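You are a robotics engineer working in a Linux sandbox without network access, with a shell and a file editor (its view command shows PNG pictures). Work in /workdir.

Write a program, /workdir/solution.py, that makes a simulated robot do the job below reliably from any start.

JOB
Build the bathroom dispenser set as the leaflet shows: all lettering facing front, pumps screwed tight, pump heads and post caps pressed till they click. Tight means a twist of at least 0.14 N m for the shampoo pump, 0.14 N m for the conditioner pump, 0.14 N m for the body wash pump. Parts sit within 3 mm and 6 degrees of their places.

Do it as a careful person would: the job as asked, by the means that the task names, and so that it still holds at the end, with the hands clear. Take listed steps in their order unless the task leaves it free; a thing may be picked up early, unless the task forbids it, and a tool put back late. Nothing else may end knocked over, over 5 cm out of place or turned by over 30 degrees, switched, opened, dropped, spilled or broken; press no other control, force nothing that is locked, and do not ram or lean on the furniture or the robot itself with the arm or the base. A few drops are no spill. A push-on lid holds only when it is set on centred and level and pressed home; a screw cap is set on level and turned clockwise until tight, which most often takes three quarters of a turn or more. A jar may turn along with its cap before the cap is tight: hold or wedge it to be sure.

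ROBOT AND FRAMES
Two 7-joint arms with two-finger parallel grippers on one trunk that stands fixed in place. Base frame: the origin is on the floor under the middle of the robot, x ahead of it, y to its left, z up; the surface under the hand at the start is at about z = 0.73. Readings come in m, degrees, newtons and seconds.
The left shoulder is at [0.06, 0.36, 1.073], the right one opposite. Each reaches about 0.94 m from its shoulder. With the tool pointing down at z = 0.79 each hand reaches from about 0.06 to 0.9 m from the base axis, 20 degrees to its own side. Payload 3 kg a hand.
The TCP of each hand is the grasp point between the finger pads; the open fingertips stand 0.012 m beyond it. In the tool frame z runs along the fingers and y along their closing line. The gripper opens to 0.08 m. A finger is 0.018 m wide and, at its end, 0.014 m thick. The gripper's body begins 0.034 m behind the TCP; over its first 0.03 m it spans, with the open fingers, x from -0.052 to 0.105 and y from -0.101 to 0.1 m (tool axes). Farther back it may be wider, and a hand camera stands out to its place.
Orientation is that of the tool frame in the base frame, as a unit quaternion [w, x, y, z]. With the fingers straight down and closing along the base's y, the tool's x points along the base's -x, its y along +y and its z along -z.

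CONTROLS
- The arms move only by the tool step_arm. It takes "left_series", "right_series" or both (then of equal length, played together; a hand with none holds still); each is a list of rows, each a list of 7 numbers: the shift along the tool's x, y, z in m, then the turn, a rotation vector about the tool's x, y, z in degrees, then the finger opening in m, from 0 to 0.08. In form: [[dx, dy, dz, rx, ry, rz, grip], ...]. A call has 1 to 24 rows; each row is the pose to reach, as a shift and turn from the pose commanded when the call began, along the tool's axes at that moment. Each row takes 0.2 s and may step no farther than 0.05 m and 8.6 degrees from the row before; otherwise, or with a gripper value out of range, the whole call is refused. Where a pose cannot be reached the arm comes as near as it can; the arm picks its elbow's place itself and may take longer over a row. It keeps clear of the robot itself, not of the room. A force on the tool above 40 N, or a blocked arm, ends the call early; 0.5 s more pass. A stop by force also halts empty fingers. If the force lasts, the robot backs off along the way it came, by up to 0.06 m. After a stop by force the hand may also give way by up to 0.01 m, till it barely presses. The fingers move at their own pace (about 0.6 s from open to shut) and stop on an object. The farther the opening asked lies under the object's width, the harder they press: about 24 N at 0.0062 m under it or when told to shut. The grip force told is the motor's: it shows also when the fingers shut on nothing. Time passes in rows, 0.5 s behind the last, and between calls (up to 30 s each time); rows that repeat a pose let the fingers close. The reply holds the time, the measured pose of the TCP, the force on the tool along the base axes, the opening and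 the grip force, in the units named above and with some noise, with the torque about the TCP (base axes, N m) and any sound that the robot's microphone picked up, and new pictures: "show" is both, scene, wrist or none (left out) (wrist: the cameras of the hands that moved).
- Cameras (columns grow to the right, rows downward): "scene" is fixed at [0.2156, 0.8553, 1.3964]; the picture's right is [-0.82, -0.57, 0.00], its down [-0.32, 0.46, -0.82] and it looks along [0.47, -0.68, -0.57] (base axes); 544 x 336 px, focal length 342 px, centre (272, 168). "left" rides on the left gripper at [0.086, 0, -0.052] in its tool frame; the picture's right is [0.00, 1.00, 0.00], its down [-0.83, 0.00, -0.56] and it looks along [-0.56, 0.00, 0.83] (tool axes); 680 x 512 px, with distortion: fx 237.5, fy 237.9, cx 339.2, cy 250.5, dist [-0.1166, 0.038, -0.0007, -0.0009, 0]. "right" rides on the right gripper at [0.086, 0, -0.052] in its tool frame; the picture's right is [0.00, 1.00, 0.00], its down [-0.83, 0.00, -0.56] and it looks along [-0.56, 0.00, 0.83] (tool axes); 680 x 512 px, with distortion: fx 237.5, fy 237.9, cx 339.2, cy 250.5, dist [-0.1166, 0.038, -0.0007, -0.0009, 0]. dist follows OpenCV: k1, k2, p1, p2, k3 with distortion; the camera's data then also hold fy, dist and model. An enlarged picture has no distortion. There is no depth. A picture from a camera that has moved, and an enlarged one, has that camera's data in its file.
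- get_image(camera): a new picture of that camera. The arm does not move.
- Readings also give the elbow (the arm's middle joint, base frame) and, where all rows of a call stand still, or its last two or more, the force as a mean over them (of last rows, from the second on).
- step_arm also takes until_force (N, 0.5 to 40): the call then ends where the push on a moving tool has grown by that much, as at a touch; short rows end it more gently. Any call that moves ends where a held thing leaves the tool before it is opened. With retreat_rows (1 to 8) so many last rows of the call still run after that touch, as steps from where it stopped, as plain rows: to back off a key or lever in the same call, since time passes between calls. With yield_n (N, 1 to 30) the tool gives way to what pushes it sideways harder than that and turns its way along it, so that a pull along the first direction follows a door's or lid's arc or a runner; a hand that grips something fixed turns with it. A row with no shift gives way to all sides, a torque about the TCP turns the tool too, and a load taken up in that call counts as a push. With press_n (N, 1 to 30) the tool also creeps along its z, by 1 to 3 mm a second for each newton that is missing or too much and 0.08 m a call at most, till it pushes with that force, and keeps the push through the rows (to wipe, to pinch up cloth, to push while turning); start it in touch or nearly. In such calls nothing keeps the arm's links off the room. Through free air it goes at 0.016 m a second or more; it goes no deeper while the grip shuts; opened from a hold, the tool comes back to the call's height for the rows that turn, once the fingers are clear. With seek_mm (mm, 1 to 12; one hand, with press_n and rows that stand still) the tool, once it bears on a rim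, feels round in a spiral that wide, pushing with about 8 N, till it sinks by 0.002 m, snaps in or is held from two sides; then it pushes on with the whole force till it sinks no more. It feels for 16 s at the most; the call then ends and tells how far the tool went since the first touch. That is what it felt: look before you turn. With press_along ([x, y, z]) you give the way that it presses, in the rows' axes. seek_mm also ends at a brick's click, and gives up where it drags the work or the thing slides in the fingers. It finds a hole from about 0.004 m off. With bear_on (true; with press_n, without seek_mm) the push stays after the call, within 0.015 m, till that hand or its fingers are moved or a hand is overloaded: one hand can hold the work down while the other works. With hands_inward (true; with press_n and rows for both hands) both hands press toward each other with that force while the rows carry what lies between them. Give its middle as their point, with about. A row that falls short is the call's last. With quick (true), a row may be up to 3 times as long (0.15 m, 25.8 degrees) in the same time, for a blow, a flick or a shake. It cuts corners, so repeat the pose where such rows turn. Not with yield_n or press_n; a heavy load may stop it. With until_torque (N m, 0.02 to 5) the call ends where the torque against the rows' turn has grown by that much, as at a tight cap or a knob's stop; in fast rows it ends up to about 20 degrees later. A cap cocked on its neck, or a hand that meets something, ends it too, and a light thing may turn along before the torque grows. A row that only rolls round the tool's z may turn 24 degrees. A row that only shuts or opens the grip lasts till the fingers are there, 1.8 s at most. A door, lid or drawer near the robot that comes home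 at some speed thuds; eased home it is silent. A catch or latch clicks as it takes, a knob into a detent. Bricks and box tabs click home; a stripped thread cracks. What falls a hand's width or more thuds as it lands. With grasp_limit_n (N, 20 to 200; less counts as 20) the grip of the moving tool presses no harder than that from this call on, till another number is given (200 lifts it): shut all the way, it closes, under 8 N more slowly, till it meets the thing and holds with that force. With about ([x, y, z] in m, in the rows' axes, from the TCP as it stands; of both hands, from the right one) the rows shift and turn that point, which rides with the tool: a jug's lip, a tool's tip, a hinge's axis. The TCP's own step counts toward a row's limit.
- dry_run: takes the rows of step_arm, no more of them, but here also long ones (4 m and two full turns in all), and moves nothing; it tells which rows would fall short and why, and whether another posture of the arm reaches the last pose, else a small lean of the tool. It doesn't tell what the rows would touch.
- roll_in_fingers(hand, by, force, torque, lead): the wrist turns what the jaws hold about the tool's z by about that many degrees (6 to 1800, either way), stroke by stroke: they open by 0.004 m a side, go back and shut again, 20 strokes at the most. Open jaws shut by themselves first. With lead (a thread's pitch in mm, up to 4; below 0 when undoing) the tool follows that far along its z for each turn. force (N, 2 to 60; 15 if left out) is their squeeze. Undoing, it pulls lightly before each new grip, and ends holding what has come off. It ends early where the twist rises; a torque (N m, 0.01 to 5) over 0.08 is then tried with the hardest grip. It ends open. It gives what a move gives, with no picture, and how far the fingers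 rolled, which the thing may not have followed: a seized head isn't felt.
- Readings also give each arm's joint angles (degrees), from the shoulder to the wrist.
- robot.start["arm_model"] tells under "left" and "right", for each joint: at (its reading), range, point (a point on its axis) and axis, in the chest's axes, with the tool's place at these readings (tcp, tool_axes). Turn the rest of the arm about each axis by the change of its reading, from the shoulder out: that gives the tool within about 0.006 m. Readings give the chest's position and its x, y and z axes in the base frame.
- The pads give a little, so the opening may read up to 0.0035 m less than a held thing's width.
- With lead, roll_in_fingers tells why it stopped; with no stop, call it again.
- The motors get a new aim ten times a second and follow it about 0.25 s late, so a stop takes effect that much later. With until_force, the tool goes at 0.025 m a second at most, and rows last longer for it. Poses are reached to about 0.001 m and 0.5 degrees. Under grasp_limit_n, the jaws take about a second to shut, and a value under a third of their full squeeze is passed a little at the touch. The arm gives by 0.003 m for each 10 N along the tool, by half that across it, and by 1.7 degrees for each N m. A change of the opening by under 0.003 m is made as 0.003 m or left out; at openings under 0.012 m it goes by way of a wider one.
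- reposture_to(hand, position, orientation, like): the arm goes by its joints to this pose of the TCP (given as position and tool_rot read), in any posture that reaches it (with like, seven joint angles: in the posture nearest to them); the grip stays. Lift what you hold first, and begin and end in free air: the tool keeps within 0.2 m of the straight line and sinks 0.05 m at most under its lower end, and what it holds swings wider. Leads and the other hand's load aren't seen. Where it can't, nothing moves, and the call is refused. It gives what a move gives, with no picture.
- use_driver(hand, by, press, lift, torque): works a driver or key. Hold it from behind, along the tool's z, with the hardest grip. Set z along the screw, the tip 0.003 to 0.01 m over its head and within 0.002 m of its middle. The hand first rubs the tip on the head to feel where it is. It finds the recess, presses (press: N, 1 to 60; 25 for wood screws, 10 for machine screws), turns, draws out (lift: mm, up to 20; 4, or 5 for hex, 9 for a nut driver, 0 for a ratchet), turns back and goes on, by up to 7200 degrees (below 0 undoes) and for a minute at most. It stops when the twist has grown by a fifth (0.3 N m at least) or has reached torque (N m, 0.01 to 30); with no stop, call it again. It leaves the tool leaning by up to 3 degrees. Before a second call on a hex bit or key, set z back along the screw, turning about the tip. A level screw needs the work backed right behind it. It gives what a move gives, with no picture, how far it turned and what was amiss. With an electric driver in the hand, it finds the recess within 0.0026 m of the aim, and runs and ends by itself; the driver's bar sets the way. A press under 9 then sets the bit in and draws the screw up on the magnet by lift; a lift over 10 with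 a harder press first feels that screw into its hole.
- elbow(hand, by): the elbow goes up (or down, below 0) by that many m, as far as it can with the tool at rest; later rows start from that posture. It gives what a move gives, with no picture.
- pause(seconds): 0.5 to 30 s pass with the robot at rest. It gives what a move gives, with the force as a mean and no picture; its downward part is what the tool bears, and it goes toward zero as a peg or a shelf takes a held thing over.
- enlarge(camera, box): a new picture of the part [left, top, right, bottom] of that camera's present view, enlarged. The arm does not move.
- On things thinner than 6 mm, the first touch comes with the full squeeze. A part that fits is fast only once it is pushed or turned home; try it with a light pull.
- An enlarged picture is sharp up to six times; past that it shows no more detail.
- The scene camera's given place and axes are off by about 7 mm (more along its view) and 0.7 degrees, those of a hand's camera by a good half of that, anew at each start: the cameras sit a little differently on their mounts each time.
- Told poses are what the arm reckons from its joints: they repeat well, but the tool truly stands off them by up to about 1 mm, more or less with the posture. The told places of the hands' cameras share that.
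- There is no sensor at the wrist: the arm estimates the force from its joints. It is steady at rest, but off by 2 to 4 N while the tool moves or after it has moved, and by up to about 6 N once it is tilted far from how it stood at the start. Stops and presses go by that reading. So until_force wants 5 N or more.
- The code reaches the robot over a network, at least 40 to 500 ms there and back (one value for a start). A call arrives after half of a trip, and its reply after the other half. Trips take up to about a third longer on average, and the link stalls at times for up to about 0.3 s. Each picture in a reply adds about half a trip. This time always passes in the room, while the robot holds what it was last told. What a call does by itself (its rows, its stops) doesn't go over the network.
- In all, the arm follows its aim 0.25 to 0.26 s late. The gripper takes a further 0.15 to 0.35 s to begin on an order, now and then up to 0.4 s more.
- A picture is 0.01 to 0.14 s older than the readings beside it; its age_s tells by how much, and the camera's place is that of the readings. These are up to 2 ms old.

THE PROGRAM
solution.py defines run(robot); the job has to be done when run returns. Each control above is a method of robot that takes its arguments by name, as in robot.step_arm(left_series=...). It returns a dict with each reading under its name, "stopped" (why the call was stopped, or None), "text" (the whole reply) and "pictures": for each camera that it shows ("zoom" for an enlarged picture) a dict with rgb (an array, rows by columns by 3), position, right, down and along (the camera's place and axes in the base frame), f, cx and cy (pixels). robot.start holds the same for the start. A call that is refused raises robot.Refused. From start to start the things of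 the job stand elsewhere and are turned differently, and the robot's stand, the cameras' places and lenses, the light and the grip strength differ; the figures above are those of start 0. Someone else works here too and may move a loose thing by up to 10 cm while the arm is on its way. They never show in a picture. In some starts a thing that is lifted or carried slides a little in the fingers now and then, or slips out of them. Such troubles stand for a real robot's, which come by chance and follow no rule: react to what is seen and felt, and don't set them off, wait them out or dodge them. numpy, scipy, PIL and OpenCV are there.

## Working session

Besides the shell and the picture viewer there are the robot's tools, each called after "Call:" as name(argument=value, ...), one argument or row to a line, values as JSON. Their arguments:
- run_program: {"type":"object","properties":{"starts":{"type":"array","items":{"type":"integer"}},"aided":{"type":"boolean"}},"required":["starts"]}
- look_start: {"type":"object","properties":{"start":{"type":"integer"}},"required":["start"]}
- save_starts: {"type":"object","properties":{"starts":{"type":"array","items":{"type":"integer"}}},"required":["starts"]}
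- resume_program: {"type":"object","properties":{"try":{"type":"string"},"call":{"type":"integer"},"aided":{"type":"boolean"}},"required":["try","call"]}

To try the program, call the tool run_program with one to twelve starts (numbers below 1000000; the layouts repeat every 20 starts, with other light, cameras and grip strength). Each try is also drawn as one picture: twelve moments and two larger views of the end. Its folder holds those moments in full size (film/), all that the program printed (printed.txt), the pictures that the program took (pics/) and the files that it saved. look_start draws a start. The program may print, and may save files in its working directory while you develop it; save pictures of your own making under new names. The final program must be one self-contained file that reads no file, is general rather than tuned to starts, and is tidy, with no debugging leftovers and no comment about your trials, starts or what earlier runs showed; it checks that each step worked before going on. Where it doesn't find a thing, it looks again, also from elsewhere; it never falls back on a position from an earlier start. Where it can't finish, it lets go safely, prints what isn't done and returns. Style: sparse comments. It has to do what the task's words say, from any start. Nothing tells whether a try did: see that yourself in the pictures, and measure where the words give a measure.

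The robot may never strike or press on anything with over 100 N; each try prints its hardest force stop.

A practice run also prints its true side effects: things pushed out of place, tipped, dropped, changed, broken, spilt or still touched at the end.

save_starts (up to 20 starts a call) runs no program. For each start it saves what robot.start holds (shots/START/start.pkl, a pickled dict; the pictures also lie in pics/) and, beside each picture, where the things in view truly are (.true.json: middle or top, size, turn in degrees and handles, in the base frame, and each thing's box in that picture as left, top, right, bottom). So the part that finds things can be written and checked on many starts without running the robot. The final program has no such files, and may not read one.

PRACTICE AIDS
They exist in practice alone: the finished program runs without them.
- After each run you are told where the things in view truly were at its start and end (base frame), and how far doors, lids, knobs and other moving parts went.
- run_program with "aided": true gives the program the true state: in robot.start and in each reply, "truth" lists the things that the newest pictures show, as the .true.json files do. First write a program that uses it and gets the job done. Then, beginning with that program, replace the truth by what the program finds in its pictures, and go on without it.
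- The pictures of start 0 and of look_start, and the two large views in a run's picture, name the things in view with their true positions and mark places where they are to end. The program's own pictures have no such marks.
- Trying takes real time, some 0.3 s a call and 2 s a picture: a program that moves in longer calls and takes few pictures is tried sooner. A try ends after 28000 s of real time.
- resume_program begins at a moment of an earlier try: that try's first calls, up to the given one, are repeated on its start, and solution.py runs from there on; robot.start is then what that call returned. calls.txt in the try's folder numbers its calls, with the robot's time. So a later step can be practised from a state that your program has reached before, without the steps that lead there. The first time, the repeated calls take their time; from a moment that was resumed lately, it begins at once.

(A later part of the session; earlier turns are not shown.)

```bash
cd /workdir/dev; cat p3_arm.py p5_bench.py
```

```text
# ---------------------------------------------------------------- the arms

HOVER, UPPER_ARM, FOREARM = 55 * MM, 0.3266, 0.3928
ELBOW_OUT = (-90, 50, 100, 158, -100, 50, 90)


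def finger_edges(opening):
    """Edges of the two fingers as the hand camera sees them, in the tool frame."""
    shape = Shape(0.7)
    for a, b in (((7.40, 2.5, 10.67), (7.40, 7.0, 10.67)), ((-9.00, 1.5, -5.40), (-9.00, 6.0, -5.40)),
                 ((9.12, 9.36, -4.8), (8.89, 9.45, 7.7)), ((7.0, 7.92, -6.25), (-7.0, 7.93, -6.24)),
                 ((8.93, 14.38, -3.8), (8.73, 14.42, 7.2)), ((9.09, 16.34, -7.34), (9.89, 21.63, -16.41)),
                 ((-9.16, 8.99, -7.58), (-9.83, 14.08, -16.54))):
        for side in (-1, 1):
            shape.line(*[(x, side * (opening * 500 + y), z) for x, y, z in (a, b)], EX, EX)
    return shape


@functools.lru_cache(maxsize=None)
def hand_screen(opening):
    """The parts of the hand that hide things from its own camera."""
    shape, half = Shape(100).box(0, 0, -100, -33, 46, 206), opening * 500
    for side in (-1, 1):
        shape.box(0, side * (half + 7.5), -7, 12.5, 20, 16).box(0, side * (half + 15), -20, -6, 22, 18)
        shape.box(0, side * (half + 21), -35, -19, 23, 16)
    return shape


def skin(x0, x1, y0, y1, z0, z1, step, radius=0.0):
    """Balls on the faces of a box (mm in, m out)."""
    axes = [np.linspace(a, b, int(np.ceil(abs(b - a) / step)) + 1) for a, b in ((x0, x1), (y0, y1), (z0, z1))]
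    grid = np.stack(np.meshgrid(*axes, radius, indexing='ij'), -1)[:, :, :, 0]
    shell = np.ones(grid.shape[:3], bool)
    shell[1:-1, 1:-1, 1:-1] = False
    return grid[shell] * MM


@functools.lru_cache(maxsize=None)
def hand_skin(opening):
    """Balls on the hand's surface, in the tool frame."""
    half = opening * 500
    parts = [skin(-21, 21, -101, 101, -100, -35.5, 8, 3), skin(-28, 28, -100, 100, -140, -100, 14, 5),
             skin(-51, -28, -16, 16, -85, -47, 8, 3), skin(71, 104, -15, 15, -67, -35, 7, 3),
             skin(22, 70, -6, 6, -100, -55, 12, 3)]
    turn = np.linspace(0, 2 * np.pi, 24, endpoint=False)
    for z, radius in ((-100, 42), (-115, 42), (-130, 42), (-150, 44), (-180, 50), (-220, 55), (-270, 55)):
        parts.append(np.array([(radius * np.cos(a), radius * np.sin(a), z, 8) for a in turn]) * MM)
    for side in (-1, 1):
        for y0, y1, z0, z1 in ((0, 14.5, -6, 11.5), (8, 22, -18, -12), (14, 28, -34, -26)):
            parts.append(skin(-9, 9, side * (half + y0), side * (half + y1), z0, z1, 5))
    return np.concatenate(parts)


def loaded_hand(opening, shape, held):
    return np.concatenate([hand_skin(round(opening, 3)), np.c_[apply(held, shape.balls[:, :3]), shape.balls[:, 3]]])


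def closing_yaw(T):
    return np.degrees(np.arctan2(-T[0, 1], T[1, 1]))


class Arm:
    """One arm. aim is the pose last commanded, pose the one last measured."""

    def __init__(self, robot, side):
        self.robot, self.side, self.sign = robot, side, 1 if side == 'left' else -1
        start, self.sounds = robot.start, ''
        self.note(start)
        self.aim, self.samples = self.pose, 3
        self.opening, self.fingers, self.calibrated = round(self.width, 3), None, False
        self.load = self.held = self.span = self.source = self.lost = None
        self.elbow_out = False
        self.home = mm(430, self.sign * 540, 1090) @ DOWN
        self.shoulder = np.array(start['chest position']) + start['arm_model'][side]['point'][0]
        pic = start['pictures'][side]
        self.lens = Lens(inv(self.pose) @ frame(pic['position'], camera_axes(pic)))
        self.matrix = np.array([[pic['f'], 0, pic['cx']], [0, pic.get('fy', pic['f']), pic['cy']], [0, 0, 1]])
        self.dist = np.array(pic.get('dist', np.zeros(5)), float)
        self.size = np.array(pic['rgb'].shape[1::-1])

    def note(self, reply):
        def read(name):
            return np.array(reply[f'{self.side}_{name}'], float)

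        self.pose = frame(read('position'), Rotation.from_quat(np.roll(read('tool_rot'), -1)).as_matrix())
        self.force, self.torque, self.joints = read('wrist_force'), read('torque'), read('joint angles')
        self.width, self.squeeze = float(read('gripper_width')), float(read('gripper_force'))
        self.sounds += reply.get('heard', '')
        return reply

    def resync(self):
        self.aim, self.samples = self.pose, 0

    # ---- reach

    def bearing(self, T):
        d = T[:3, 3] - 0.2 * T[:3, 2] - self.shoulder
        return np.degrees(np.arctan2(d[1], d[0]))

    def roll(self, T):
        """How far the last joint stands from the middle of its range at this pose."""
        return wrap(closing_yaw(T) - self.bearing(T) + 45 * self.sign)

    def wrist(self, T):
        """Where the wrist is from the shoulder: along the tool and across it."""
        d = T[:3, 3] - 0.207 * T[:3, 2] - self.shoulder
        along = d @ T[:3, 2]
        return along, np.linalg.norm(d - along * T[:3, 2]) - 0.088

    def stretch(self, T):
        return np.hypot(*self.wrist(T))

    def cramped(self, T):
        """Whether the sixth joint would be at its end unless the elbow swings out."""
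        along, across = self.wrist(T)
        stretch = np.hypot(along, across)
        at_wrist = np.arccos(np.clip((FOREARM ** 2 + stretch ** 2 - UPPER_ARM ** 2) / (2 * FOREARM * stretch), -1, 1))
        return np.degrees(np.arctan2(across, along) - at_wrist) < -13

    def slack(self, T):
        """Room left before a limit of the arm, or before the other one; below zero the pose is out of reach."""
        stretch, side, roll = self.stretch(T), self.sign * (T[1, 3] - 0.1 * T[1, 2]), abs(self.roll(T))
        slack, lean = min((0.706 - stretch) / 0.04, (stretch - 0.2) / 0.05, (side + 0.27) / 0.08), 180 - tilt_of(T)
        if lean > 44 or lean > 37 and self.cramped(T):
            outward, across, _ = T[:3, 2] @ rot(EZ * np.radians(self.bearing(T)))
            slack, roll = min(slack, (60 - lean) / 6, (0.1 - outward) / 0.2), roll + 80 * abs(across)
        return min(slack, (156 - roll) / 20)

    def within_reach(self, T, least=0.25):
        """T, shifted toward the shoulder or away from it as far as needed."""
        inward = unit((self.shoulder - T[:3, 3]) * (1, 1, 0))
        for _ in range(30):
            stretch = self.stretch(T)
            if least < stretch < 0.7:
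                break
            T = frame((0.01 if stretch > 0.5 else -0.01) * inward) @ T
        return T

    def hover(self, T):
        """Where the hand stands before it goes to T, and after it leaves."""
        return self.within_reach(T @ frame(-HOVER * EZ))

    def balls(self):
        return loaded_hand(self.width, self.load.shape, self.held) if self.load else hand_skin(round(self.width, 3))

    # ---- motion

    def line(self, start, goal, step=0.045, eased=True):
        """Poses from start to goal, turning the way that the last joint allows."""
        yaws = [self.roll(T) + self.bearing(T) - 45 * self.sign for T in (start, goal)]
        leans = [rot(-EZ * np.radians(yaw)) @ T[:3, :3] for yaw, T in zip(yaws, (start, goal))]
        swing = rotvec(leans[0].T @ leans[1])
        shift = goal[:3, 3] - start[:3, 3]
        size = max(np.linalg.norm(shift) / step, (abs(yaws[1] - yaws[0]) + np.degrees(np.linalg.norm(swing))) / 8.2)
        eased = eased and size > 0.6
        count = max(1, int(np.ceil(size * (1.5 if eased else 1))))
        s = np.arange(1, count + 1) / count
        return [frame(start[:3, 3] + k * shift,
                      rot(EZ * np.radians(yaws[0] + k * (yaws[1] - yaws[0]))) @ leans[0] @ rot(k * swing))
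                for k in (s * s * (3 - 2 * s) if eased else s)]

    def rows(self, poses):
        back = inv(self.aim)
        return [[round(float(v), 5) for v in (*D[:3, 3], *np.degrees(rotvec(D[:3, :3])), self.opening)]
                for D in (back @ T for T in poses)]

    def check_load(self):
        if self.load and (self.width < max(self.span - 6 * MM, 0.6 * self.span) or self.squeeze < 4):
            self.lost, self.load.pose, self.load = self.load, None, None
            raise Trouble(f'the {self.lost.name} slipped out of the fingers')

    def play(self, poses, **options):
        """Runs through the poses. Returns why it stopped, or None."""
        for first in range(0, len(poses), 21):
            chunk = poses[first:first + 21]
            reply = self.note(self.robot.step_arm(**{self.side + '_series': self.rows(chunk)}, **options))
            stopped, self.aim = reply['stopped'], chunk[-1]
            off, turn = apart(self.pose, self.aim)
            short = any('out of reach' in key for key in reply) or off > 0.025 or turn > 10
            if stopped or short:
                self.resync()
            self.check_load()
            if stopped:
                return stopped
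            if short and (off > 0.005 or turn > 2):
                raise Trouble(f'the {self.side} arm fell short by {off / MM:.0f} mm and {turn:.0f} degrees')
        return None

    def path(self, goals, step, eased=True):
        poses = [self.aim]
        for goal in goals:
            if max(np.array(apart(poses[-1], goal)) / (1e-4, 0.02)) > 1:
                poses += self.line(poses[-1], goal, step, eased)
        return poses[1:] + [poses[-1]] * 3

    def go(self, *goals, step=0.045):
        """Moves through free air by straight lines and comes to rest."""
        stopped = self.play(self.path(goals, step))
        if stopped:
            raise Trouble(f'the {self.side} arm was stopped: {stopped}')
        if abs(self.force[2]) < 8:
            self.samples = min(self.samples + 1, 6)
            D = inv(self.aim) @ self.pose
            self.aim = nudged(self.aim, np.concatenate([D[:3, 3], rotvec(D[:3, :3])]) / self.samples)

    def feel(self, *goals, step=0.005, force=8):
        """Moves slowly. Returns whether a touch has stopped it."""
        stopped = self.play(self.path(goals, step, eased=False), until_force=force)
        note('felt', None, None, f'{apart(self.pose, goals[-1])[0] / MM:.1f} left', np.round(self.force, 1))
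        return bool(stopped)

    def grip(self, opening):
        self.opening = float(np.clip(opening, 0, 0.08))
        self.play([self.aim] * 4)
        self.span = self.width

    def reposture(self, T, like=None):
        """Goes through free air to T, in the posture nearest to these joint angles or in the usual one, if it can."""
        x, y, z, w = Rotation.from_matrix(T[:3, :3]).as_quat()
        usual = -self.sign * self.bearing(T), 5, 0, 125, 0, 55, self.sign * self.roll(T) - 45
        with contextlib.suppress(self.robot.Refused):
            self.note(self.robot.reposture_to(hand=self.side, position=T[:3, 3].tolist(),
                                              orientation=[float(v) for v in (w, x, y, z)],
                                              like=[float(v) for v in like or usual]))
            self.aim, self.samples, self.elbow_out = T if apart(self.pose, T)[0] < 0.005 else self.pose, 2, bool(like)
        self.check_load()

    def swung(self, most):
        """Whether the elbow has swung aside by more than this angle, or the wrist has turned over."""
        return self.elbow_out or abs(self.joints[2]) > most or abs(self.joints[[0, 4]]).max() > 95

    def unwind(self):
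        if self.swung(25):
            self.reposture(self.aim)

    def parked(self):
        return apart(self.aim, self.home)[0] < 0.01

    # ---- seeing

    def look(self, points=None, box=None):
        """An enlarged picture of the box, or of the part of the view that holds the points."""
        if box is None:
            Q = apply(inv(nudged(self.pose @ self.lens.mount, self.lens.error)), points)
            Q = np.c_[np.clip(Q[:, :2] / np.maximum(Q[:, 2:], 0.01), -1.7, 1.7), np.ones(len(Q))]
            uv = cv2.projectPoints(Q, ZERO, ZERO, self.matrix, self.dist)[0].reshape(-1, 2)
            low, high = np.clip(uv.min(0), 0, self.size), np.clip(uv.max(0), 0, self.size)
            half = self.size / 2 * np.clip(((high - low + 8) / self.size).max(), 1 / 6, 1)
            middle = np.clip((low + high) / 2, half, self.size - half)
            box = [*(middle - half), *(middle + half)]
        reply = self.robot.enlarge(camera=self.side, box=[int(round(v)) for v in box])
        return View(reply['pictures']['zoom'], self.lens, self.pose[:3, 3], self.width)

    def sight_fingers(self):
        """Ties the camera's place to the fingers that it sees."""
        view = self.look(box=[170, 290, 510, 440])
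        shape, view.opening = finger_edges(view.opening), None
        T = search(shape, [view.tool @ mm(z=z) for z in np.arange(-15, 15.1, 1.5)], [view], 14, 0.8)[0][1]
        T, _ = fit(shape, T, [view], (1, 1, 1, 0, 0, 0), (1, 0.7, 0.5, 0.4))
        self.lens.error[:3] -= view.told[:3, :3].T @ (T[:3, 3] - view.tool[:3, 3])
        self.fingers = Sight(shape, view.tool, [view], (3e-4, 3e-4, 0, 0, 0, 0))

    def facing(self, point, distance, yaw, pitch=0.0, off=15.0):
        """Tool pose that has the point at this distance from the camera, off degrees above its axis."""
        T = mm(yaw=yaw, pitch=pitch) @ DOWN
        camera = T @ self.lens.mount
        ray = camera[:3, :3] @ (0, -np.sin(np.radians(off)), np.cos(np.radians(off)))
        return frame(point - distance * ray - camera[:3, 3]) @ T

    def eye(self, T):
        return (T @ self.lens.mount)[:3, 3]

    def would_see(self, T, point):
        x, y, z = apply(inv(T @ self.lens.mount), point)
        return abs(x) < 0.9 * z and -0.8 * z < y < 0.2 * z


# ---------------------------------------------------------------- the bench: what is where, and how to get there

CLOSE = (2, 1.5, 1, 0.7, 0.5)


class Bench:
    ROOM = 20 * MM

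    def __init__(self, robot):
        self.robot, self.level = robot, 0.73
        self.arms = [Arm(robot, 'right'), Arm(robot, 'left')]
        self.stand = Stand('stand', DARK)
        names, xs = ('shampoo', 'conditioner', 'body wash'), (-PITCH, 0, PITCH)
        self.bottles = [Bottle(f'{n} bottle', c, mm(x, POCKET_Y, SEAT))
                        for n, c, x in zip(names, (BROWN, GREEN, LIGHT), xs)]
        self.bar = Bar('lock bar', LIGHT, mm(0, POCKET_Y, POST_TOP))
        self.caps = [Cap(f'{n} post cap', DARK, mm(x, POCKET_Y, CAP_SEAT))
                     for n, x in (('left', -POST_X), ('right', POST_X))]
        self.pump_rack, self.plate_rack = PumpRack('pump rack', WOOD), PlateRack('plate rack', WOOD)
        self.pumps = [Pump(f'{n} pump', c, mm(x, POCKET_Y, PUMP_SEAT), host, self.pump_rack)
                      for n, c, x, host in zip(names, (GOLD, DARK, SILVER), xs, self.bottles)]
        self.heads = [Head(f'{n} pump head', c, mm(x, POCKET_Y, HEAD_SEAT), host)
                      for n, c, x, host in zip(names, (GOLD, DARK, SILVER), xs, self.pumps)]
        self.plates = [kind(f'{n} name plate', c, mm(x, SLOT_Y, SEAT), None, self.plate_rack)
                       for kind, n, c, x in zip((Plate, MiddlePlate, Plate), names, (BROWN, GREEN, LIGHT), xs)]
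< truncated lines 305-360 >
...0.3, 0.02), (0, 0.08)):
            a, d = start @ frame(-EZ * out), goal @ frame(-EZ * out)
            b, c = (raised(T, max(above_floor(a)[2, 3], above_floor(d)[2, 3]) + lift - T[2, 3]) for T in (a, d))
            middle, across = (b + c)[:3, 3] / 2, unit(np.cross(EZ, (c - b)[:3, 3]))
            pivots = [c[:3, 3], b[:3, 3], middle - 0.05 * EX] if apart(b, c)[1] > 20 else []
            if arm.load and not floor and not out:
                pivots += [p for p in middle + np.outer((0.09, -0.09, 0.18, -0.18), across) if self.on_table(p, 0.07)]
            for turn in [[]] + [[frame(p, b[:3, :3]), frame(p, c[:3, :3])] for p in pivots]:
                vias = [arm.within_reach(T) for T in (a, b, *turn, c, above_floor(d), d)] + [goal]
                path = [T for p, q in zip([start] + vias, vias) for T in arm.line(p, q, 0.02, eased=False)]
                if all(arm.slack(T) > 0 for T in turn) and all(clear(T) for T in path[::-4] + path):
                    return vias
        return None

    def move(self, arm, goal, low=False):
        """Goes to goal over the top of all loose things, or low between them, and feels its way down."""
        floor, step = (0.0, 0.025) if low else (self.ceiling(), 0.045)
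        routes = (self.route(arm, arm.aim, goal, arm.balls(), self.solids(), floor, care) for care in (0.7, 0.35, 0.1))
        vias = next(filter(None, routes), None)
        if vias is None:
            raise Trouble(f'no clear way for the {arm.side} arm')
        if vias[-3][2, 3] - goal[2, 3] < 0.01:
            return arm.go(*vias, step=step)
        arm.go(*vias[:-2], step=step)
        if arm.feel(*vias[-2:], step=0.012, force=10):
            raise Trouble(f'the {arm.side} hand met something on its way down')

    def clearing(self, arm, T):
        """A pose over T where the arm has room to change its posture."""
        lift = self.ceiling() + 0.07 - apply(T, arm.balls()[:, :3])[:, 2].min()
        return arm.within_reach(raised(T, max(lift, 0)), 0.3)

    def come_out(self, arm):
        """Brings an elbow that has swung aside back; leaves a cramped place away from the shoulder first."""
        if arm.swung(90 if arm.load else 50) and not (arm.load and arm.load.low and not arm.elbow_out):
            outward = arm.within_reach(raised(arm.aim, 0.02), 0.32)
            if arm.elbow_out and self.is_free(arm, outward, 0.008):
                self.move(arm, outward, low=True)
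            self.move(arm, self.clearing(arm, arm.aim))
            arm.unwind()

    def park(self, arm):
        if not arm.parked():
            self.come_out(arm)
            self.move(arm, arm.home)
            arm.unwind()

    def travel(self, arm, goal, low=False, then=None):
        """Parks the other arm and goes to goal, with the elbow swung out if the pose that comes then needs it."""
        self.park(next(other for other in self.arms if other is not arm))
        self.come_out(arm)
        if then is not None and arm.cramped(then):
            self.move(arm, self.clearing(arm, goal))
            arm.reposture(arm.aim, ELBOW_OUT)
        self.move(arm, goal, low)

    def viewpoints(self, arm, point, distance, off):
        """Free poses from which the hand's camera sees the point."""
        poses = [arm.within_reach(arm.facing(point, distance, yaw, 0, off)) for yaw in range(0, 360, 15)]
        return [T for T in poses if arm.would_see(T, point) and self.is_free(arm, T, 0.75 * self.ROOM)]

    # ---- surveying

    def survey(self):
        """Pictures of the table from each hand, from other places than the last time."""
        stops = (500, 450), (720, 420), (720, 140), (500, 110), (420, 290)
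        dx, dy, yaw = ((0, 0, 0), (-40, 50, 20), (-20, -50, -20))[self.surveys % 3]
        self.views, self.surveys = [], self.surveys + 1
        for arm in self.arms:
            arm.opening = 0.08
            for x, y in stops:
                self.travel(arm, arm.within_reach(mm(x + dx, arm.sign * (y + dy), 1090, arm.sign * yaw) @ DOWN))
                arm.unwind()
                self.views.append(arm.look(box=[120, 0, 560, 330]))
            if arm.fingers is None:
                arm.lens.table = table_tint(self.views[-len(stops):], self.level)
                arm.sight_fingers()

    def look_round(self):
        """Surveys the table, up to three times while something is missing, and notes where each thing is."""
        for _ in range(3):
            self.survey()
            if all(arm.calibrated for arm in self.arms):
                self.find_stand()
            else:
                self.take_stock([self.pump_rack, self.stand])
                if self.stand.pose is None:
                    raise Trouble('the stand was not found')
                for arm in self.arms[::-1]:
                    self.calibrate(arm)
                self.pump_rack.pose = None
            self.take_stock([t for t in self.things if t.loose() and t is not self.stand])
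            if all(t.pose is not None for t in self.things if t.loose()):
                break
        self.stale = False

    def find_stand(self):
        """Finds the stand, with what is on it, in the survey pictures."""
        whole, T = Shape(3).include(STAND, ZERO), self.stand.pose
        for part in self.parts:
            if part.seated:
                whole.include(part.shape, part.goal[:3, 3])
        if T is None:
            T = self.plan([]).find(self.stand)
            if T is None:
                raise Trouble('the stand was not found')
        views, best = nearest(self.views, T[:3, 3], 4), (T, 0.0)
        for span, turns_tried, step in ((8, (-4, -2, 0, 2, 4), 2), (115, range(-60, 61, 4), 4)):
            guesses = [T @ mm(yaw=a + back) for a in turns_tried for back in (0, 180)[:1 + (self.stand.pose is None)]]
            fits = [fit(whole, G, views, reach=(4, 3, 2, 1.5)) for _, G in search(whole, guesses, views, span, step, keep=3)]
            best = max(best, *fits, key=lambda pair: pair[1])
            note('found', self.stand, *best)
            if best[1] > 0.75:
                break
        if best[1] < 0.55:
            if not any(part.seated for part in self.parts):
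                self.stand.pose = None
            raise Trouble('the stand was not found')
        self.move_stand(best[0])

    def plan(self, sought):
        """The plan of the table's open part, less the things that are not sought."""
        plan = Plan(self.views, self.level)
        if self.table is None:
            self.table, self.table_size = plan.find_table()
        plan.open = plan.inside(self.table @ mm(-35), *(self.table_size - (76, 6)))
        if self.leaflet is None:
            self.leaflet = plan.find_leaflet()
        if self.leaflet is not None:
            plan.open &= ~plan.inside(self.leaflet @ mm(0, 150), 432, 308)
        self.furnish()
        for solid in self.fixtures[1:]:
            plan.explain(*solid, LIGHT)
        for thing in self.standing(*sought):
            plan.explain(*thing.solid(), thing.colour)
        return plan

    def take_stock(self, things):
        """Finds these things in the survey pictures."""
        plan, moved = self.plan(things), []
        for thing in things:
            T = plan.find(thing)
            if T is not None and not thing.is_at(T):
                note('found', thing, T)
                moved += [thing, *self.note_move(plan, thing, T)]
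            for item in (thing, *self.kept_in(thing)):
                if item.pose is not None:
                    plan.explain(*item.solid(), item.colour)
        for thing in moved:
            if thing.face:
                thing.fronts = thing.likenesses()
                for view in self.views:
                    self.read_faces(thing, view)

    def furnish(self):
        """The table's top, which runs on into its neighbours, the wall behind it and the leaflet."""
        length, width = self.table_size
        self.table[2, 3] = self.level
        self.fixtures = [(Shape(1000).box(0, 0, -40, 0, length, 3 * width), self.table),
                         (Shape(1000).box(length / 2 + 50, 0, 0, 900, 100, 3 * width), self.table)]
        if self.leaflet is not None:
            self.fixtures.append((LEAFLET, self.leaflet @ LEAFLET_LEAN))

    def kept_in(self, rack):
        return [part for part in self.parts if part.rack is rack and part.pose is not None]

    def note_move(self, plan, thing, T):
        """Notes the thing's pose and that of what comes with it. Returns the parts that are new."""
        old, thing.pose = thing.pose, T
        if thing is self.bar and self.bar_rest.pose is None:
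            self.bar_rest.pose = raised(T, self.level - T[2, 3])
        if not thing.slots:
            return []
        if old is not None:
            thing.pose = min(twins(T, 180), key=lambda P: apart(P, old)[1])
            for part in self.kept_in(thing):
                part.pose = thing.pose @ inv(old) @ part.pose
            return []
        found, pumps = plan.find_in(thing), thing is self.pump_rack
        first = found.pop(np.argmax([t[0] - t[1] if pumps else t[0] for _, t in found]))
        found.sort(key=lambda pair: pair[1][2 if pumps else 0])
        for part, (P, _) in zip(self.pumps if pumps else self.plates, [first] + found):
            part.pose = P
        return self.kept_in(thing)

    def calibrate(self, arm):
        """Works out how the hand's camera sits, from its fingers and three sides of the stand."""
        middle = apply(self.stand.pose, 0.03 * EZ)
        poses = self.viewpoints(arm, middle, 0.27, 15)
        views = []
        for roll in (-45, 45, 120):
            self.travel(arm, min(poses, key=lambda T: abs(arm.roll(T) - arm.sign * roll)))
            arm.unwind()
            views.append(arm.look(apply(self.stand.pose, STAND.corners(0.005))))
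        T = search(STAND, [self.stand.pose @ mm(yaw=a + d) for a in (0, 180) for d in (-2, 0, 2)], views, 8, 2)[0][1]
        sight = Sight(STAND, T, views, (1, 1, 0.003, 0, 0, 1))
        refine([arm.fingers, sight], (4, 4, 3, 3, 2, 2, 1.5, 1, 0.7), arm.lens)
        sight.views = views + [v for v in self.views if v.lens is arm.lens]
        refine([arm.fingers, sight], (2, 1.5, 1.2, 0.8, 0.6, 0.5), arm.lens)
        note(f'calibrated {arm.side}', self.stand, sight.pose, sight.share, np.round(arm.lens.error * 1000, 1))
        if sight.share < 0.4:
            raise Trouble('the stand does not look as expected')
        self.stand.pose, self.level, arm.calibrated = sight.pose, sight.pose[2, 3], True

    # ---- looking closely

    def sight(self, arm, thing, spread, spans, enough, least):
        """The thing's pose in a close picture, sought ever wider till enough of its outline shows, and the picture."""
        others, best = self.solids(thing)[1:], (None, 0.0, None)
        if arm.load:
            others.append((arm.load.shape, arm.pose @ arm.held))
        turnable = bool(thing.outline) or self.fallen(thing)
        spread = np.array(spread) * (1, 1, 1, 1, 1, turnable)
        for span in spans:
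            T, view = thing.pose, arm.look(apply(thing.pose, thing.shape.corners((span + 2) * MM)))
            if span:
                step = min(3, 0.17 / thing.shape.bounds[1][0])
                count = round((7 + span / 4) / step) * turnable
                guesses = [spun(T, k * step) for k in range(-count, count + 1)]
                T = search(thing.shape, guesses, [view], span, 1 + span / 40, others)[0][1]
            T, share = fit(thing.shape, T, [view], spread, CLOSE, others)
            note('sight', thing, T, share)
            if share > best[1] + 0.03:
                best = T, share, view
            if best[1] > enough:
                break
        if best[1] < least:
            raise Trouble(f'the {thing.name} is not where it was')
        return best[::2]

    def locate(self, arm, thing):
        """Looks whether the thing is where it was, and notes its exact pose. Returns the picture."""
        thing.pose, view = self.sight(arm, thing, (1, 1, 4e-4, 0, 0, 1), (8, 24), 0.68, 0.42)
        return view

    def examine(self, part, middle):
        """Looks from three sides how a part lies that may have tumbled near this point."""
        others = self.solids(part)[1:]
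        options = [(arm, T) for arm in self.arms for distance in (0.22, 0.3)
                   for T in self.viewpoints(arm, middle, distance, 5) if not hidden(middle[None], arm.eye(T), others)[0]]
        self.views = []
        while options and len(self.views) < 3:
            arm, T = min(options, key=lambda pair: pair[1][2, 3] + apart(pair[0].aim, pair[1])[0] / 5)
            arm.opening = 0.08
            self.travel(arm, T)
            self.views.append(arm.look(middle + CUBE * (0.07, 0.07, 0.02)))
            options = [pair for pair in options if apart(pair[1], T)[1] > 50]
        if self.views:
            part.pose = None
            self.take_stock([part])

    def read_faces(self, thing, view):
        """Rules out blank faces as the thing's front, and turns its pose to the likeliest of the others."""
        others, fronts = self.solids(thing)[1:], [thing.pose @ F for F in thing.fronts]
        for T in fronts:
            quality = faces(view.eye(), thing.face, T, others) * view.scale(T[:3, 3])
            if len(fronts) > 1 and quality > 330 and view.shows(face_points(thing.face, T).reshape(-1, 3)).all():
                contrast = lettering(view, thing.face, T)
                note('face', thing, T, contrast, quality)
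                if contrast > 0.035:
                    fronts = [T]
                elif contrast < 0.018:
                    fronts = [P for P in fronts if P is not T]
        thing.pose = min(fronts, key=lambda T: apart(T, self.stand.pose)[1])
        thing.fronts = [inv(thing.pose) @ T for T in fronts]

    def find_front(self, thing):
        """Looks round the thing till its lettered face is known, or known to be turned to the table."""
        been = []
        while len(thing.fronts) > 1 and any((thing.pose @ F)[2, 1] < 0.3 for F in thing.fronts):
            middle, others = apply(thing.pose, EZ * MM * np.mean(thing.face[2:])), self.solids(thing)[1:]

            def worth(option):
                arm, T = option
                seen = [faces(arm.eye(T), thing.face, thing.pose @ F, others) for F in thing.fronts]
                return np.minimum(seen, 0.35).sum() - abs(arm.roll(T)) / 1e4 - apart(arm.aim, T)[0] / 20

            options = [(arm, T) for arm in self.arms for distance in (0.2, 0.28)
                       for T in self.viewpoints(arm, middle, distance, -10) if all(apart(T, B)[1] > 20 for B in been)]
            if not options or len(been) > 4:
                raise Trouble(f'the lettering of the {thing.name} was not seen')
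            arm, T = max(options, key=worth)
            been.append(T)
            arm.opening = 0.08
            self.travel(arm, T)
            self.read_faces(thing, self.locate(arm, thing))
```

```bash
cd /workdir/dev; cat p6_plan.py p8_main.py hook.py x10.py
```

```text
# ---------------------------------------------------------------- planning

OPEN_TO_TAKE, OPEN_TO_LEAVE = 12 * MM, 8 * MM
Way = collections.namedtuple('Way', 'cost arm grasp start goal')


def poses_at(part, spot, postures):
    return [spot @ mm(yaw=yaw) @ P for P in postures for yaw in turns(360 if tilt_of(P) > 5 else part.symmetry, 30)]


class Planner(Bench):
    def awkwardness(self, arm, part, T, grasp, lift, play, solids):
        """How near taking or leaving the part at T comes to a limit or a solid; infinite if it can't be done."""
        tool = T @ grasp.pose
        lifted = raised(tool, lift * MM)
        slack = min(arm.slack(tool), arm.slack(lifted))
        if slack < 0:
            return np.inf
        hand, gaps, hover = hand_skin(round(grasp.width + play, 3)), np.inf, arm.hover(tool)
        solids = [solid for solid in solids if not (part.drop and solid[0] is part.shape)] + [(part.shape, T)]
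        for P in (tool, (tool + hover) / 2, hover, lifted):
            gaps = np.minimum(gaps, self.gaps(hand, P, solids, 5 * MM))
            if gaps.min() < 0.3 * MM:
                return np.inf
        return (np.maximum(1 - gaps / (4 * MM), 0) ** 2).sum() + 1.5 * max(1 - slack, 0) ** 2 + arm.cramped(tool)

    def easiest(self, arm, part, T, grasp, lift, play, solids):
        """The least awkward of the poses that are the same as T to the part, with its awkwardness."""
        best, facing = (np.inf, T), 0.0 if part.symmetry else wrap(yaw_of(self.stand.pose) + 90)
        for P in sorted(twins(T, part.symmetry), key=lambda P: abs(wrap(closing_yaw(P @ grasp.pose) - facing))):
            best = min(best, (self.awkwardness(arm, part, P, grasp, lift, play, solids), P), key=lambda pair: pair[0])
            if best[0] < 0.1:
                break
        return best

    def choose(self, part, start, goal, solids=None, enough=0.0, takes=None):
        """The best way to bring the part from start to goal with one grasp; takes keeps what is known of start."""
        def reaches(pose):
            return any(arm.slack(T @ grasp.pose) > 0 for T in twins(pose, part.symmetry))

        solids, takes = solids or self.solids(part), {} if takes is None else takes
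        best, arms = Way(np.inf, None, None, start, goal), sorted(self.arms, key=lambda arm: arm.stretch(start @ DOWN))
        for grasp, arm in itertools.product(part.grasps + part.rescues * bool(tilt_of(start) > 5), arms):
            dislike = grasp.dislike + 0.4 * part.tries[arm, grasp]
            if best.cost <= max(enough, dislike + 0.05):
                continue
            if (arm, grasp) not in takes:
                takes[arm, grasp] = 0.0 if reaches(start) else np.inf, None
            take, P = takes[arm, grasp]
            if dislike + take + 0.05 < best.cost and reaches(goal):
                if P is None:
                    take, P = takes[arm, grasp] = self.easiest(arm, part, start, grasp, part.draw, OPEN_TO_TAKE, solids)
                if dislike + take + 0.05 < best.cost:
                    leave, Q = self.easiest(arm, part, goal, grasp, part.depth + 12, OPEN_TO_LEAVE, solids)
                    best = min(best, Way(dislike + take + leave, arm, grasp, P, Q), key=lambda way: way.cost)
        return best

    def small_parts(self, but):
        """The loose parts that may be set aside for the sake of this one."""
        parts = self.caps + self.heads + (self.bottles if self.fallen(but) else [])
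        return [t for t in parts if t is not but and t.pose is not None and not t.seated and not self.fallen(t)]

    def in_the_way(self, part):
        """The small parts to be set aside so that the hand gets at this one."""
        cost, small = self.choose(part, part.pose, part.pose, enough=2).cost, self.small_parts(part)
        way = self.choose(part, part.pose, part.pose, self.solids(part, *small), enough=0.5)
        if way.cost + 2.5 >= cost:
            return []
        alone, *beside = [self.awkwardness(way.arm, part, way.start, way.grasp, part.draw, OPEN_TO_TAKE, solids)
                          for solids in [[]] + [[t.solid()] for t in small]]
        return [t for t, awkward in zip(small, beside) if awkward > alone + 0.3]

    def place_of(self, part, stand=None):
        """Where the part is to be let go."""
        T = (self.stand.pose if stand is None else stand) @ part.goal
        if part.host and part.host.seated:
            T[:2, 3] = part.host.pose[:2, 3]
        return raised(T, part.drop * MM)

    def rehearse(self, stand):
        """How awkward the whole job would be with the stand at this pose."""
        poses = {thing: thing.pose for thing in self.things if thing.pose is not None} | {self.stand: stand}
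        total = 0.0
        for part in self.parts:
            goal = self.place_of(part, stand)
            start = poses.pop(part, goal)
            solids = self.fixtures + [(thing.shape, T) for thing, T in poses.items()]
            cost = np.inf
            for T in twins(start, part.outline) if part.face else [start]:
                if cost > 0.7:
                    cost = min(cost, self.choose(part, T, goal, solids, enough=0.7).cost)
            if cost > 2 and part.lies:
                solids = self.fixtures + [(thing.shape, T) for thing, T in poses.items() if thing not in self.small_parts(part)]
                cost = min(cost, 2 + sum(self.choose(part, T, T, solids, enough=0.7).cost for T in (start, goal)))
            total, poses[part] = total + np.clip(cost - 0.7, 0, 10), stand @ part.goal
        return total

    def free_spots(self, thing, poses, margin):
        """How far the thing's footprint would be from all else at each pose; zero off the table."""
        others = [t for t in self.things if t is not thing and t.pose is not None]
        P = np.concatenate([apply(t.pose, t.shape.balls[:, :3]) for t in others])
        radii = np.concatenate([t.shape.balls[:, 3] for t in others])
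        if self.leaflet is not None:
            foot = apply(self.leaflet, np.arange(-0.21, 0.211, 0.01)[:, None] * EX)
            P, radii = np.concatenate([P, foot]), np.concatenate([radii, np.full(len(foot), 0.01)])
        middle, half = thing.shape.bounds
        room = []
        for T in poses:
            beyond = np.maximum(np.abs(apply(inv(T), P) - middle) - half, 0)[:, :2]
            room.append(self.on_table(apply(T, thing.shape.corners()), margin) * (np.linalg.norm(beyond, axis=1) - radii).min())
        return np.array(room)

    def carrying_cost(self, T):
        """How awkward it is to bring the stand to T, and how high it has to be lifted for that."""
        way = self.choose(self.stand, self.stand.pose, T, enough=0.8)
        if way.arm is None:
            return np.inf
        start, goal = (raised(P @ way.grasp.pose, self.stand.draw * MM) for P in (way.start, way.goal))
        balls = loaded_hand(way.grasp.width, STAND, inv(way.grasp.pose))
        vias = self.route(way.arm, start, goal, balls, self.solids(self.stand), 0.0)
        return np.inf if vias is None else way.cost + (max(P[2, 3] for P in vias) - start[2, 3]) * (30 + abs(way.grasp.pose[0, 3]) * 1e4)

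    def spot_for_stand(self):
        """The cost of the best pose in which the stand faces the robot and both hands can work on it, and that pose."""
        here = self.stand.pose
        poses = [here] + [mm(x, y, self.level / MM, yaw) for x in range(440, 701, 20) for y in range(-160, 161, 20)
                          for yaw in range(-150, -29, 10)]
        room = self.free_spots(self.stand, poses, 0.02)
        costs = np.array([(wrap(yaw_of(T) + 90) / 50) ** 2 + ((T[0, 3] - 0.52) / 0.13) ** 2 + (T[1, 3] / 0.15) ** 2
                          + 2 * apart(T, here)[0] for T in poses]) + 3 * np.maximum(1 - room / 0.05, 0) ** 2
        costs[1:][room[1:] < 0.012] = np.inf
        costs[0] -= 1.0
        best, tried = (np.inf, here), []
        for k in np.argsort(costs):
            T = poses[k]
            if costs[k] + 0.5 >= best[0] or len(tried) > (11 if best[0] < 10 else 24):
                break
            if all(apart(T, O)[0] > 0.035 or apart(T, O)[1] > 15 for O in tried):
                tried.append(T)
                cost = costs[k] + (self.carrying_cost(T) if k else 0.0)
                if cost + 0.3 < best[0]:
                    total = self.rehearse(T)
                    note('spot', self.stand, T, costs[k], room[k], cost - costs[k], total)
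                    best = min(best, (cost + total, T), key=lambda pair: pair[0])
        return best

    def bottles_in_the_way(self):
        """The bottles to be set aside so that the stand can be turned, and the stand's spot."""
        poses = {bottle: bottle.pose for bottle in self.bottles if bottle.pose is not None}
        cost, spot = self.spot_for_stand()
        near = sorted(poses, key=lambda bottle: apart(bottle.pose, self.stand.pose)[0])
        aside = []
        for count, bottle in enumerate(near, 1):
            if cost < 4 or apart(bottle.pose, self.stand.pose)[0] > 0.25:
                break
            bottle.pose = None
            without = self.spot_for_stand()
            if without[0] + 1.5 * (count - len(aside)) < cost:
                (cost, spot), aside = without, near[:count]
        for bottle, T in poses.items():
            bottle.pose = T
        return aside, spot

    def spots_between(self, part, goal, wished, away_from=()):
        """Free places on the table from which a hand gets to the part and to goal; the handiest and roomiest first."""
        def reached(A, B):
            return any(max(arm.stretch(A), arm.stretch(B)) < reach for arm in self.arms)

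        def tool_at(T):
            return frame(apply(T, part.grasps[0].pose[:3, 3])) @ DOWN

        start, end = tool_at(part.pose), tool_at(goal)
        reach = max(0.69, *(min(arm.stretch(T) for arm in self.arms) + 0.001 for T in (start, end)))
        spots = [mm(x, y, self.level / MM) for x in range(400, 781, 20) for y in range(-420, 481, 30)]
        spots = [T for T in spots if reached(start, tool_at(T)) and reached(tool_at(T), end)
                 and all(apart(T, O)[0] > 0.21 for O in away_from)]
        room = self.free_spots(part, spots, 0.03)
        costs = [apart(T, part.pose)[0] + 2 * max(T[0, 3] - 0.62, 0) + 8 * max(wished - r, 0) for T, r in zip(spots, room)]
        return [spots[k] for k in np.argsort(costs) if room[k] > 0.02][:15]

    def edge_spots(self, part):
        """Free places so near the table's front edge that the hand's camera can hang down before it."""
        spots = [self.table @ mm(60 - self.table_size[0] / 2, y) for y in range(-360, 361, 30)]
        room = self.free_spots(part, spots, 0.02)
        costs = [apart(T, part.pose)[0] + 8 * max(0.06 - r, 0) for T, r in zip(spots, room)]
        return [spots[k] for k in np.argsort(costs) if room[k] > 0.015]

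    def best_stop(self, part, spots, onward, postures=(np.eye(4),), most=np.inf):
        """The cost of the best pose at one of the spots, and that pose.
        onward gives the poses that may follow it; getting to one of them counts for no more than most."""
        solids, takes, best = self.solids(part), {}, (np.inf, None)
        plain = self.choose(part, part.pose, part.pose, solids, 0.3, takes).cost
        for spot in spots:
            if best[0] <= 1.5 + plain / 2 + self.fallen(part):
                break
            for T in poses_at(part, spot, postures):
                if self.gaps(part.shape.balls, T, solids[1:]).min() < 0.01 or not self.on_table(apply(T, part.shape.corners()), 0.02):
                    continue
                cost = self.choose(part, part.pose, T, solids, 0.3, takes).cost
                if cost + 0.1 < best[0]:
                    known, rest = {}, most
                    for goal in onward(spot):
                        if rest > 0.5:
                            rest = min(rest, self.choose(part, T, goal, solids, 0.3, known).cost)
                    best = min(best, (cost + rest, T), key=lambda pair: pair[0])
        return best

    def stopover(self, part, goal, away_from=()):
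        """A free pose on the table by which the part can get to goal."""
        T = self.best_stop(part, self.spots_between(part, goal, 0.06, away_from), lambda _: [goal])[1]
        if T is None:
            raise Trouble(f'no way was found to bring the {part.name} to its place')
        return T

    def righting(self, part):
        """Where to set a fallen part down a quarter turn nearer to upright, or where to lay it first for that.
        None for a part that does not stand on the table and can go straight to its place."""
        goal, up = self.place_of(part), part.pose[2, :3]
        now = max(part.rests, key=lambda P: max(T[2, :3] @ up for T in twins(P, part.symmetry)))
        better = [P for P in part.rests if abs(tilt_of(P) + 90 - max(tilt_of(now), 90)) < 5]
        spots, edge = self.spots_between(part, goal, 0.12), self.edge_spots(part) if part.rescues else []
        T = self.best_stop(part, spots + edge, lambda _: [goal], better, 4)[1]
        cost = self.choose(part, part.pose, goal if T is None else T).cost if T is not None or not better else np.inf
        if cost > 2.5:
            def onward(spot):
                return [P for at in edge or [spot] for P in poses_at(part, at, better)] or [goal]

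            detour, P = self.best_stop(part, spots, onward, [now])
            if detour + 0.7 < cost:
                return P
        if not np.isfinite(cost):
            raise Trouble(f'no way was found to stand the {part.name} up')
        return T


def run(robot):
    job = Job(robot)
    try:
        job.build()
    except Exception as error:
        print(f'Giving up: {error}.')
    job.finish()
    left = [part.name for part in job.parts if not part.done]
    print(f'Not done: {", ".join(left)}.' if left else 'Done: the set is built.')

# ---- dev hooks
import pickle, time, os
_n=[0]; _calls=[0]; TAG=['']; TRUTH={}; ROBOT=[None]; T0=time.process_time()
_look=Arm.look
def _look2(self,*a,**k):
    v=_look(self,*a,**k); _n[0]+=1
    v.name=f'v{_n[0]:03d}'
    pickle.dump(dict(pic=dict(v.pic_raw,rgb=None),tcp=v.tool[:3,3],opening=v.opening,mount=self.lens.mount,error=self.lens.error.copy(),table=self.lens.table,side=self.side,tag=TAG[0],call=_calls[0],joints=self.joints),open(v.name+'.pkl','wb'))
    return v
Arm.look=_look2
_vi=View.__init__
def _vi2(self,pic,*a,**k):
    _vi(self,pic,*a,**k); self.pic_raw={k:v for k,v in pic.items() if k!='rgb'}
View.__init__=_vi2
class Spy:
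    def __init__(s,r): s.r=r; s.start=r.start; s.Refused=r.Refused; s.t=0; s.took(r.start); ROBOT[0]=s
    def took(s,r):
        s.t=r.get('time_s',s.t)
        if r.get('truth'):
            new=r['truth']; s.seen=new
            tcps=[np.array(r[k+'_position']) for k in('left','right') if k+'_position' in r]
            s.tcps=tcps or s.__dict__.get('tcps',[])
            for k,t in enumerate(new):
                key=t['name']+str(sum(q['name']==t['name'] for q in new[:k])) if t['name']!='post cap' or sum(q['name']=='post cap' for q in new)==2 else None
                old=TRUTH.get(key); TRUTH[key]=t; t['far']=min([np.linalg.norm(p-t['centre']) for p in s.tcps]+[1])>.075
                if key and old and t['far'] and old['far']:
                    d=np.linalg.norm(np.array(t['centre'])-old['centre'])
                    if d>0.004 or abs(wrap(t['yaw']-old['yaw']))>6 or abs(t['tilt']-old['tilt'])>6: print(f"MOVED t{s.t:.0f} {t['name']} by {d*1000:.0f} {old['centre']} y{old['yaw']} -> {t['centre']} y{t['yaw']} tilt {t['tilt']}")
    def __getattr__(s,n):
        f=getattr(s.r,n)
        def g(**k):
            r=f(**k); _calls[0]+=1; s.took(r)
            extra={a:b for a,b in r.items() if a not in('text','pictures','truth','time_s','stopped') and not a.startswith(('left_','right_','chest')) and 'joints allow' not in a}
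            extra={a:b for a,b in extra.items() if not a.startswith(('stopped','stops so far'))}
            if n!='enlarge' and (r.get('stopped') or extra or n not in('step_arm','pause')): print(f'      #{_calls[0]} {n}',{a:b for a,b in k.items() if 'series' not in a and n!='reposture_to'},'stopped:',str(r.get('stopped')).split('; the commanded')[0].replace('the force on the tool changed by as much as was asked','touch'),extra)
            return r
        return g
def show(T): return f"({T[0,3]*1000:.1f} {T[1,3]*1000:.1f} {T[2,3]*1000:.1f} y{yaw_of(T):.1f} t{tilt_of(T):.1f})"
def true_of(thing,T):
    name={'stand':'dispenser stand'}.get(thing.name,'post cap' if 'cap' in thing.name else thing.name)
    c=[t for t in ROBOT[0].__dict__.get('seen',[]) if t['name']==name]
    if not c: return ''
    m=apply(T,thing.shape.bounds[0]*(1,1,1)); t=min(c,key=lambda t:np.linalg.norm(np.array(t['centre'])-m))
    if name.endswith('head'): m=apply(T,np.array([0,-.0119,.0102]))
    d=(m-t['centre'])*1000
    return f" | err {d[0]:.1f} {d[1]:.1f} {d[2]:.1f} y{wrap(yaw_of(T)-t['yaw'],thing.outline or 1e-6):.1f} truetilt {t['tilt']}"
def note(what,thing=None,T=None,*more):
    if what=='HOLD':
        names={id(v):k for k,v in globals().items() if isinstance(v,Shape)}
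        return pickle.dump(dict(name=thing.name,T=T,others=[(names[id(s)],O) for s,O in more[1] if id(s) in names],truth=ROBOT[0].__dict__.get('seen')),open(f'hold_{_n[0]}.pkl','wb'))
    print(f'  #{_calls[0]} v{_n[0]} t{ROBOT[0].t:.0f} c{time.process_time()-T0:.0f}',what,thing.name if thing else '',show(T) if T is not None else '',*[f'{m:.3f}' if isinstance(m,(float,np.floating)) else m for m in more],true_of(thing,T) if T is not None and what in('sight','found') or what.startswith('cal') else '',flush=True)
def save_state(J,tag):
    S=dict(things={t.name:(t.pose,t.done,t.fronts,t.rack and t.rack.name,t.seated) for t in J.things},top={k:getattr(J,k) for k in('table','table_size','leaflet','level')},
      arms=[({k:v for k,v in a.__dict__.items() if k not in('robot','reply','lens','fingers','load','source','lost')},a.lens.__dict__,a.load and a.load.name) for a in J.arms],call=_calls[0])
    pickle.dump(S,open(f'state_{_calls[0]}.pkl','wb')); print(f'== state {_calls[0]} {tag}')
def load_state(robot,path):
    S=pickle.load(open(path,'rb')); arms=[]
    for d,l,load in S['arms']:
        a=Arm.__new__(Arm); a.__dict__.update(d); a.robot=robot; a.lens=Lens(l['mount']); a.lens.__dict__.update(l); a.fingers=True; a.calibrated=True; a.source=a.lost=None; a.elbow_out=d.get('elbow_out',False); a.home=mm(430,a.sign*540,1090)@DOWN; a.sounds=''; a.span=a.width; a.load=load; arms.append(a)
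    it=iter(arms); init=Arm.__init__; new=Arm.__new__
    G=globals(); real=G['Arm']; G['Arm']=lambda r,s:next(it)
    J=Job(robot); G['Arm']=real
    for t in J.things:
        t.pose,t.done,t.fronts,*r=S['things'][t.name]; t.fronts=[mm(yaw=f) if np.ndim(f)==0 else f for f in t.fronts]; t.seated=r[1] if len(r)>1 else t.done; t.rack=next((q for q in J.things if r and q.name==r[0]),None)
    for a in arms: a.load=next((t for t in J.things if t.name==a.load),None)
    J.__dict__.update(S['top']); J.furnish(); J.stale=False; J.surveys=1; _calls[0]=S['call']
    return J
_install=Job.install
def _install2(self,part):
    save_state(self,'before '+part.name); return _install(self,part)
Job.install=_install2
import builtins
_log=open('log.txt','w')
def print(*a,**k):
    builtins.print(*a,file=_log,flush=True)
    if str(a[0]).startswith(('Trouble','GAVE','NOT','MOVED','Not','Done')): builtins.print(f'#{_calls[0]}',*[str(x)[:150] for x in a])
def run(robot):
    robot=Spy(robot)
    J=robot.job=load_state(robot,RESUME) if RESUME else Job(robot)
    try: J.assemble() if RESUME else J.build()
    except (Trouble,robot.Refused) as t: print('GAVE UP',t); save_state(J,'gave up')
    J.finish()
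    print('NOT PLACED',[p.name for p in J.parts if not p.done])
```

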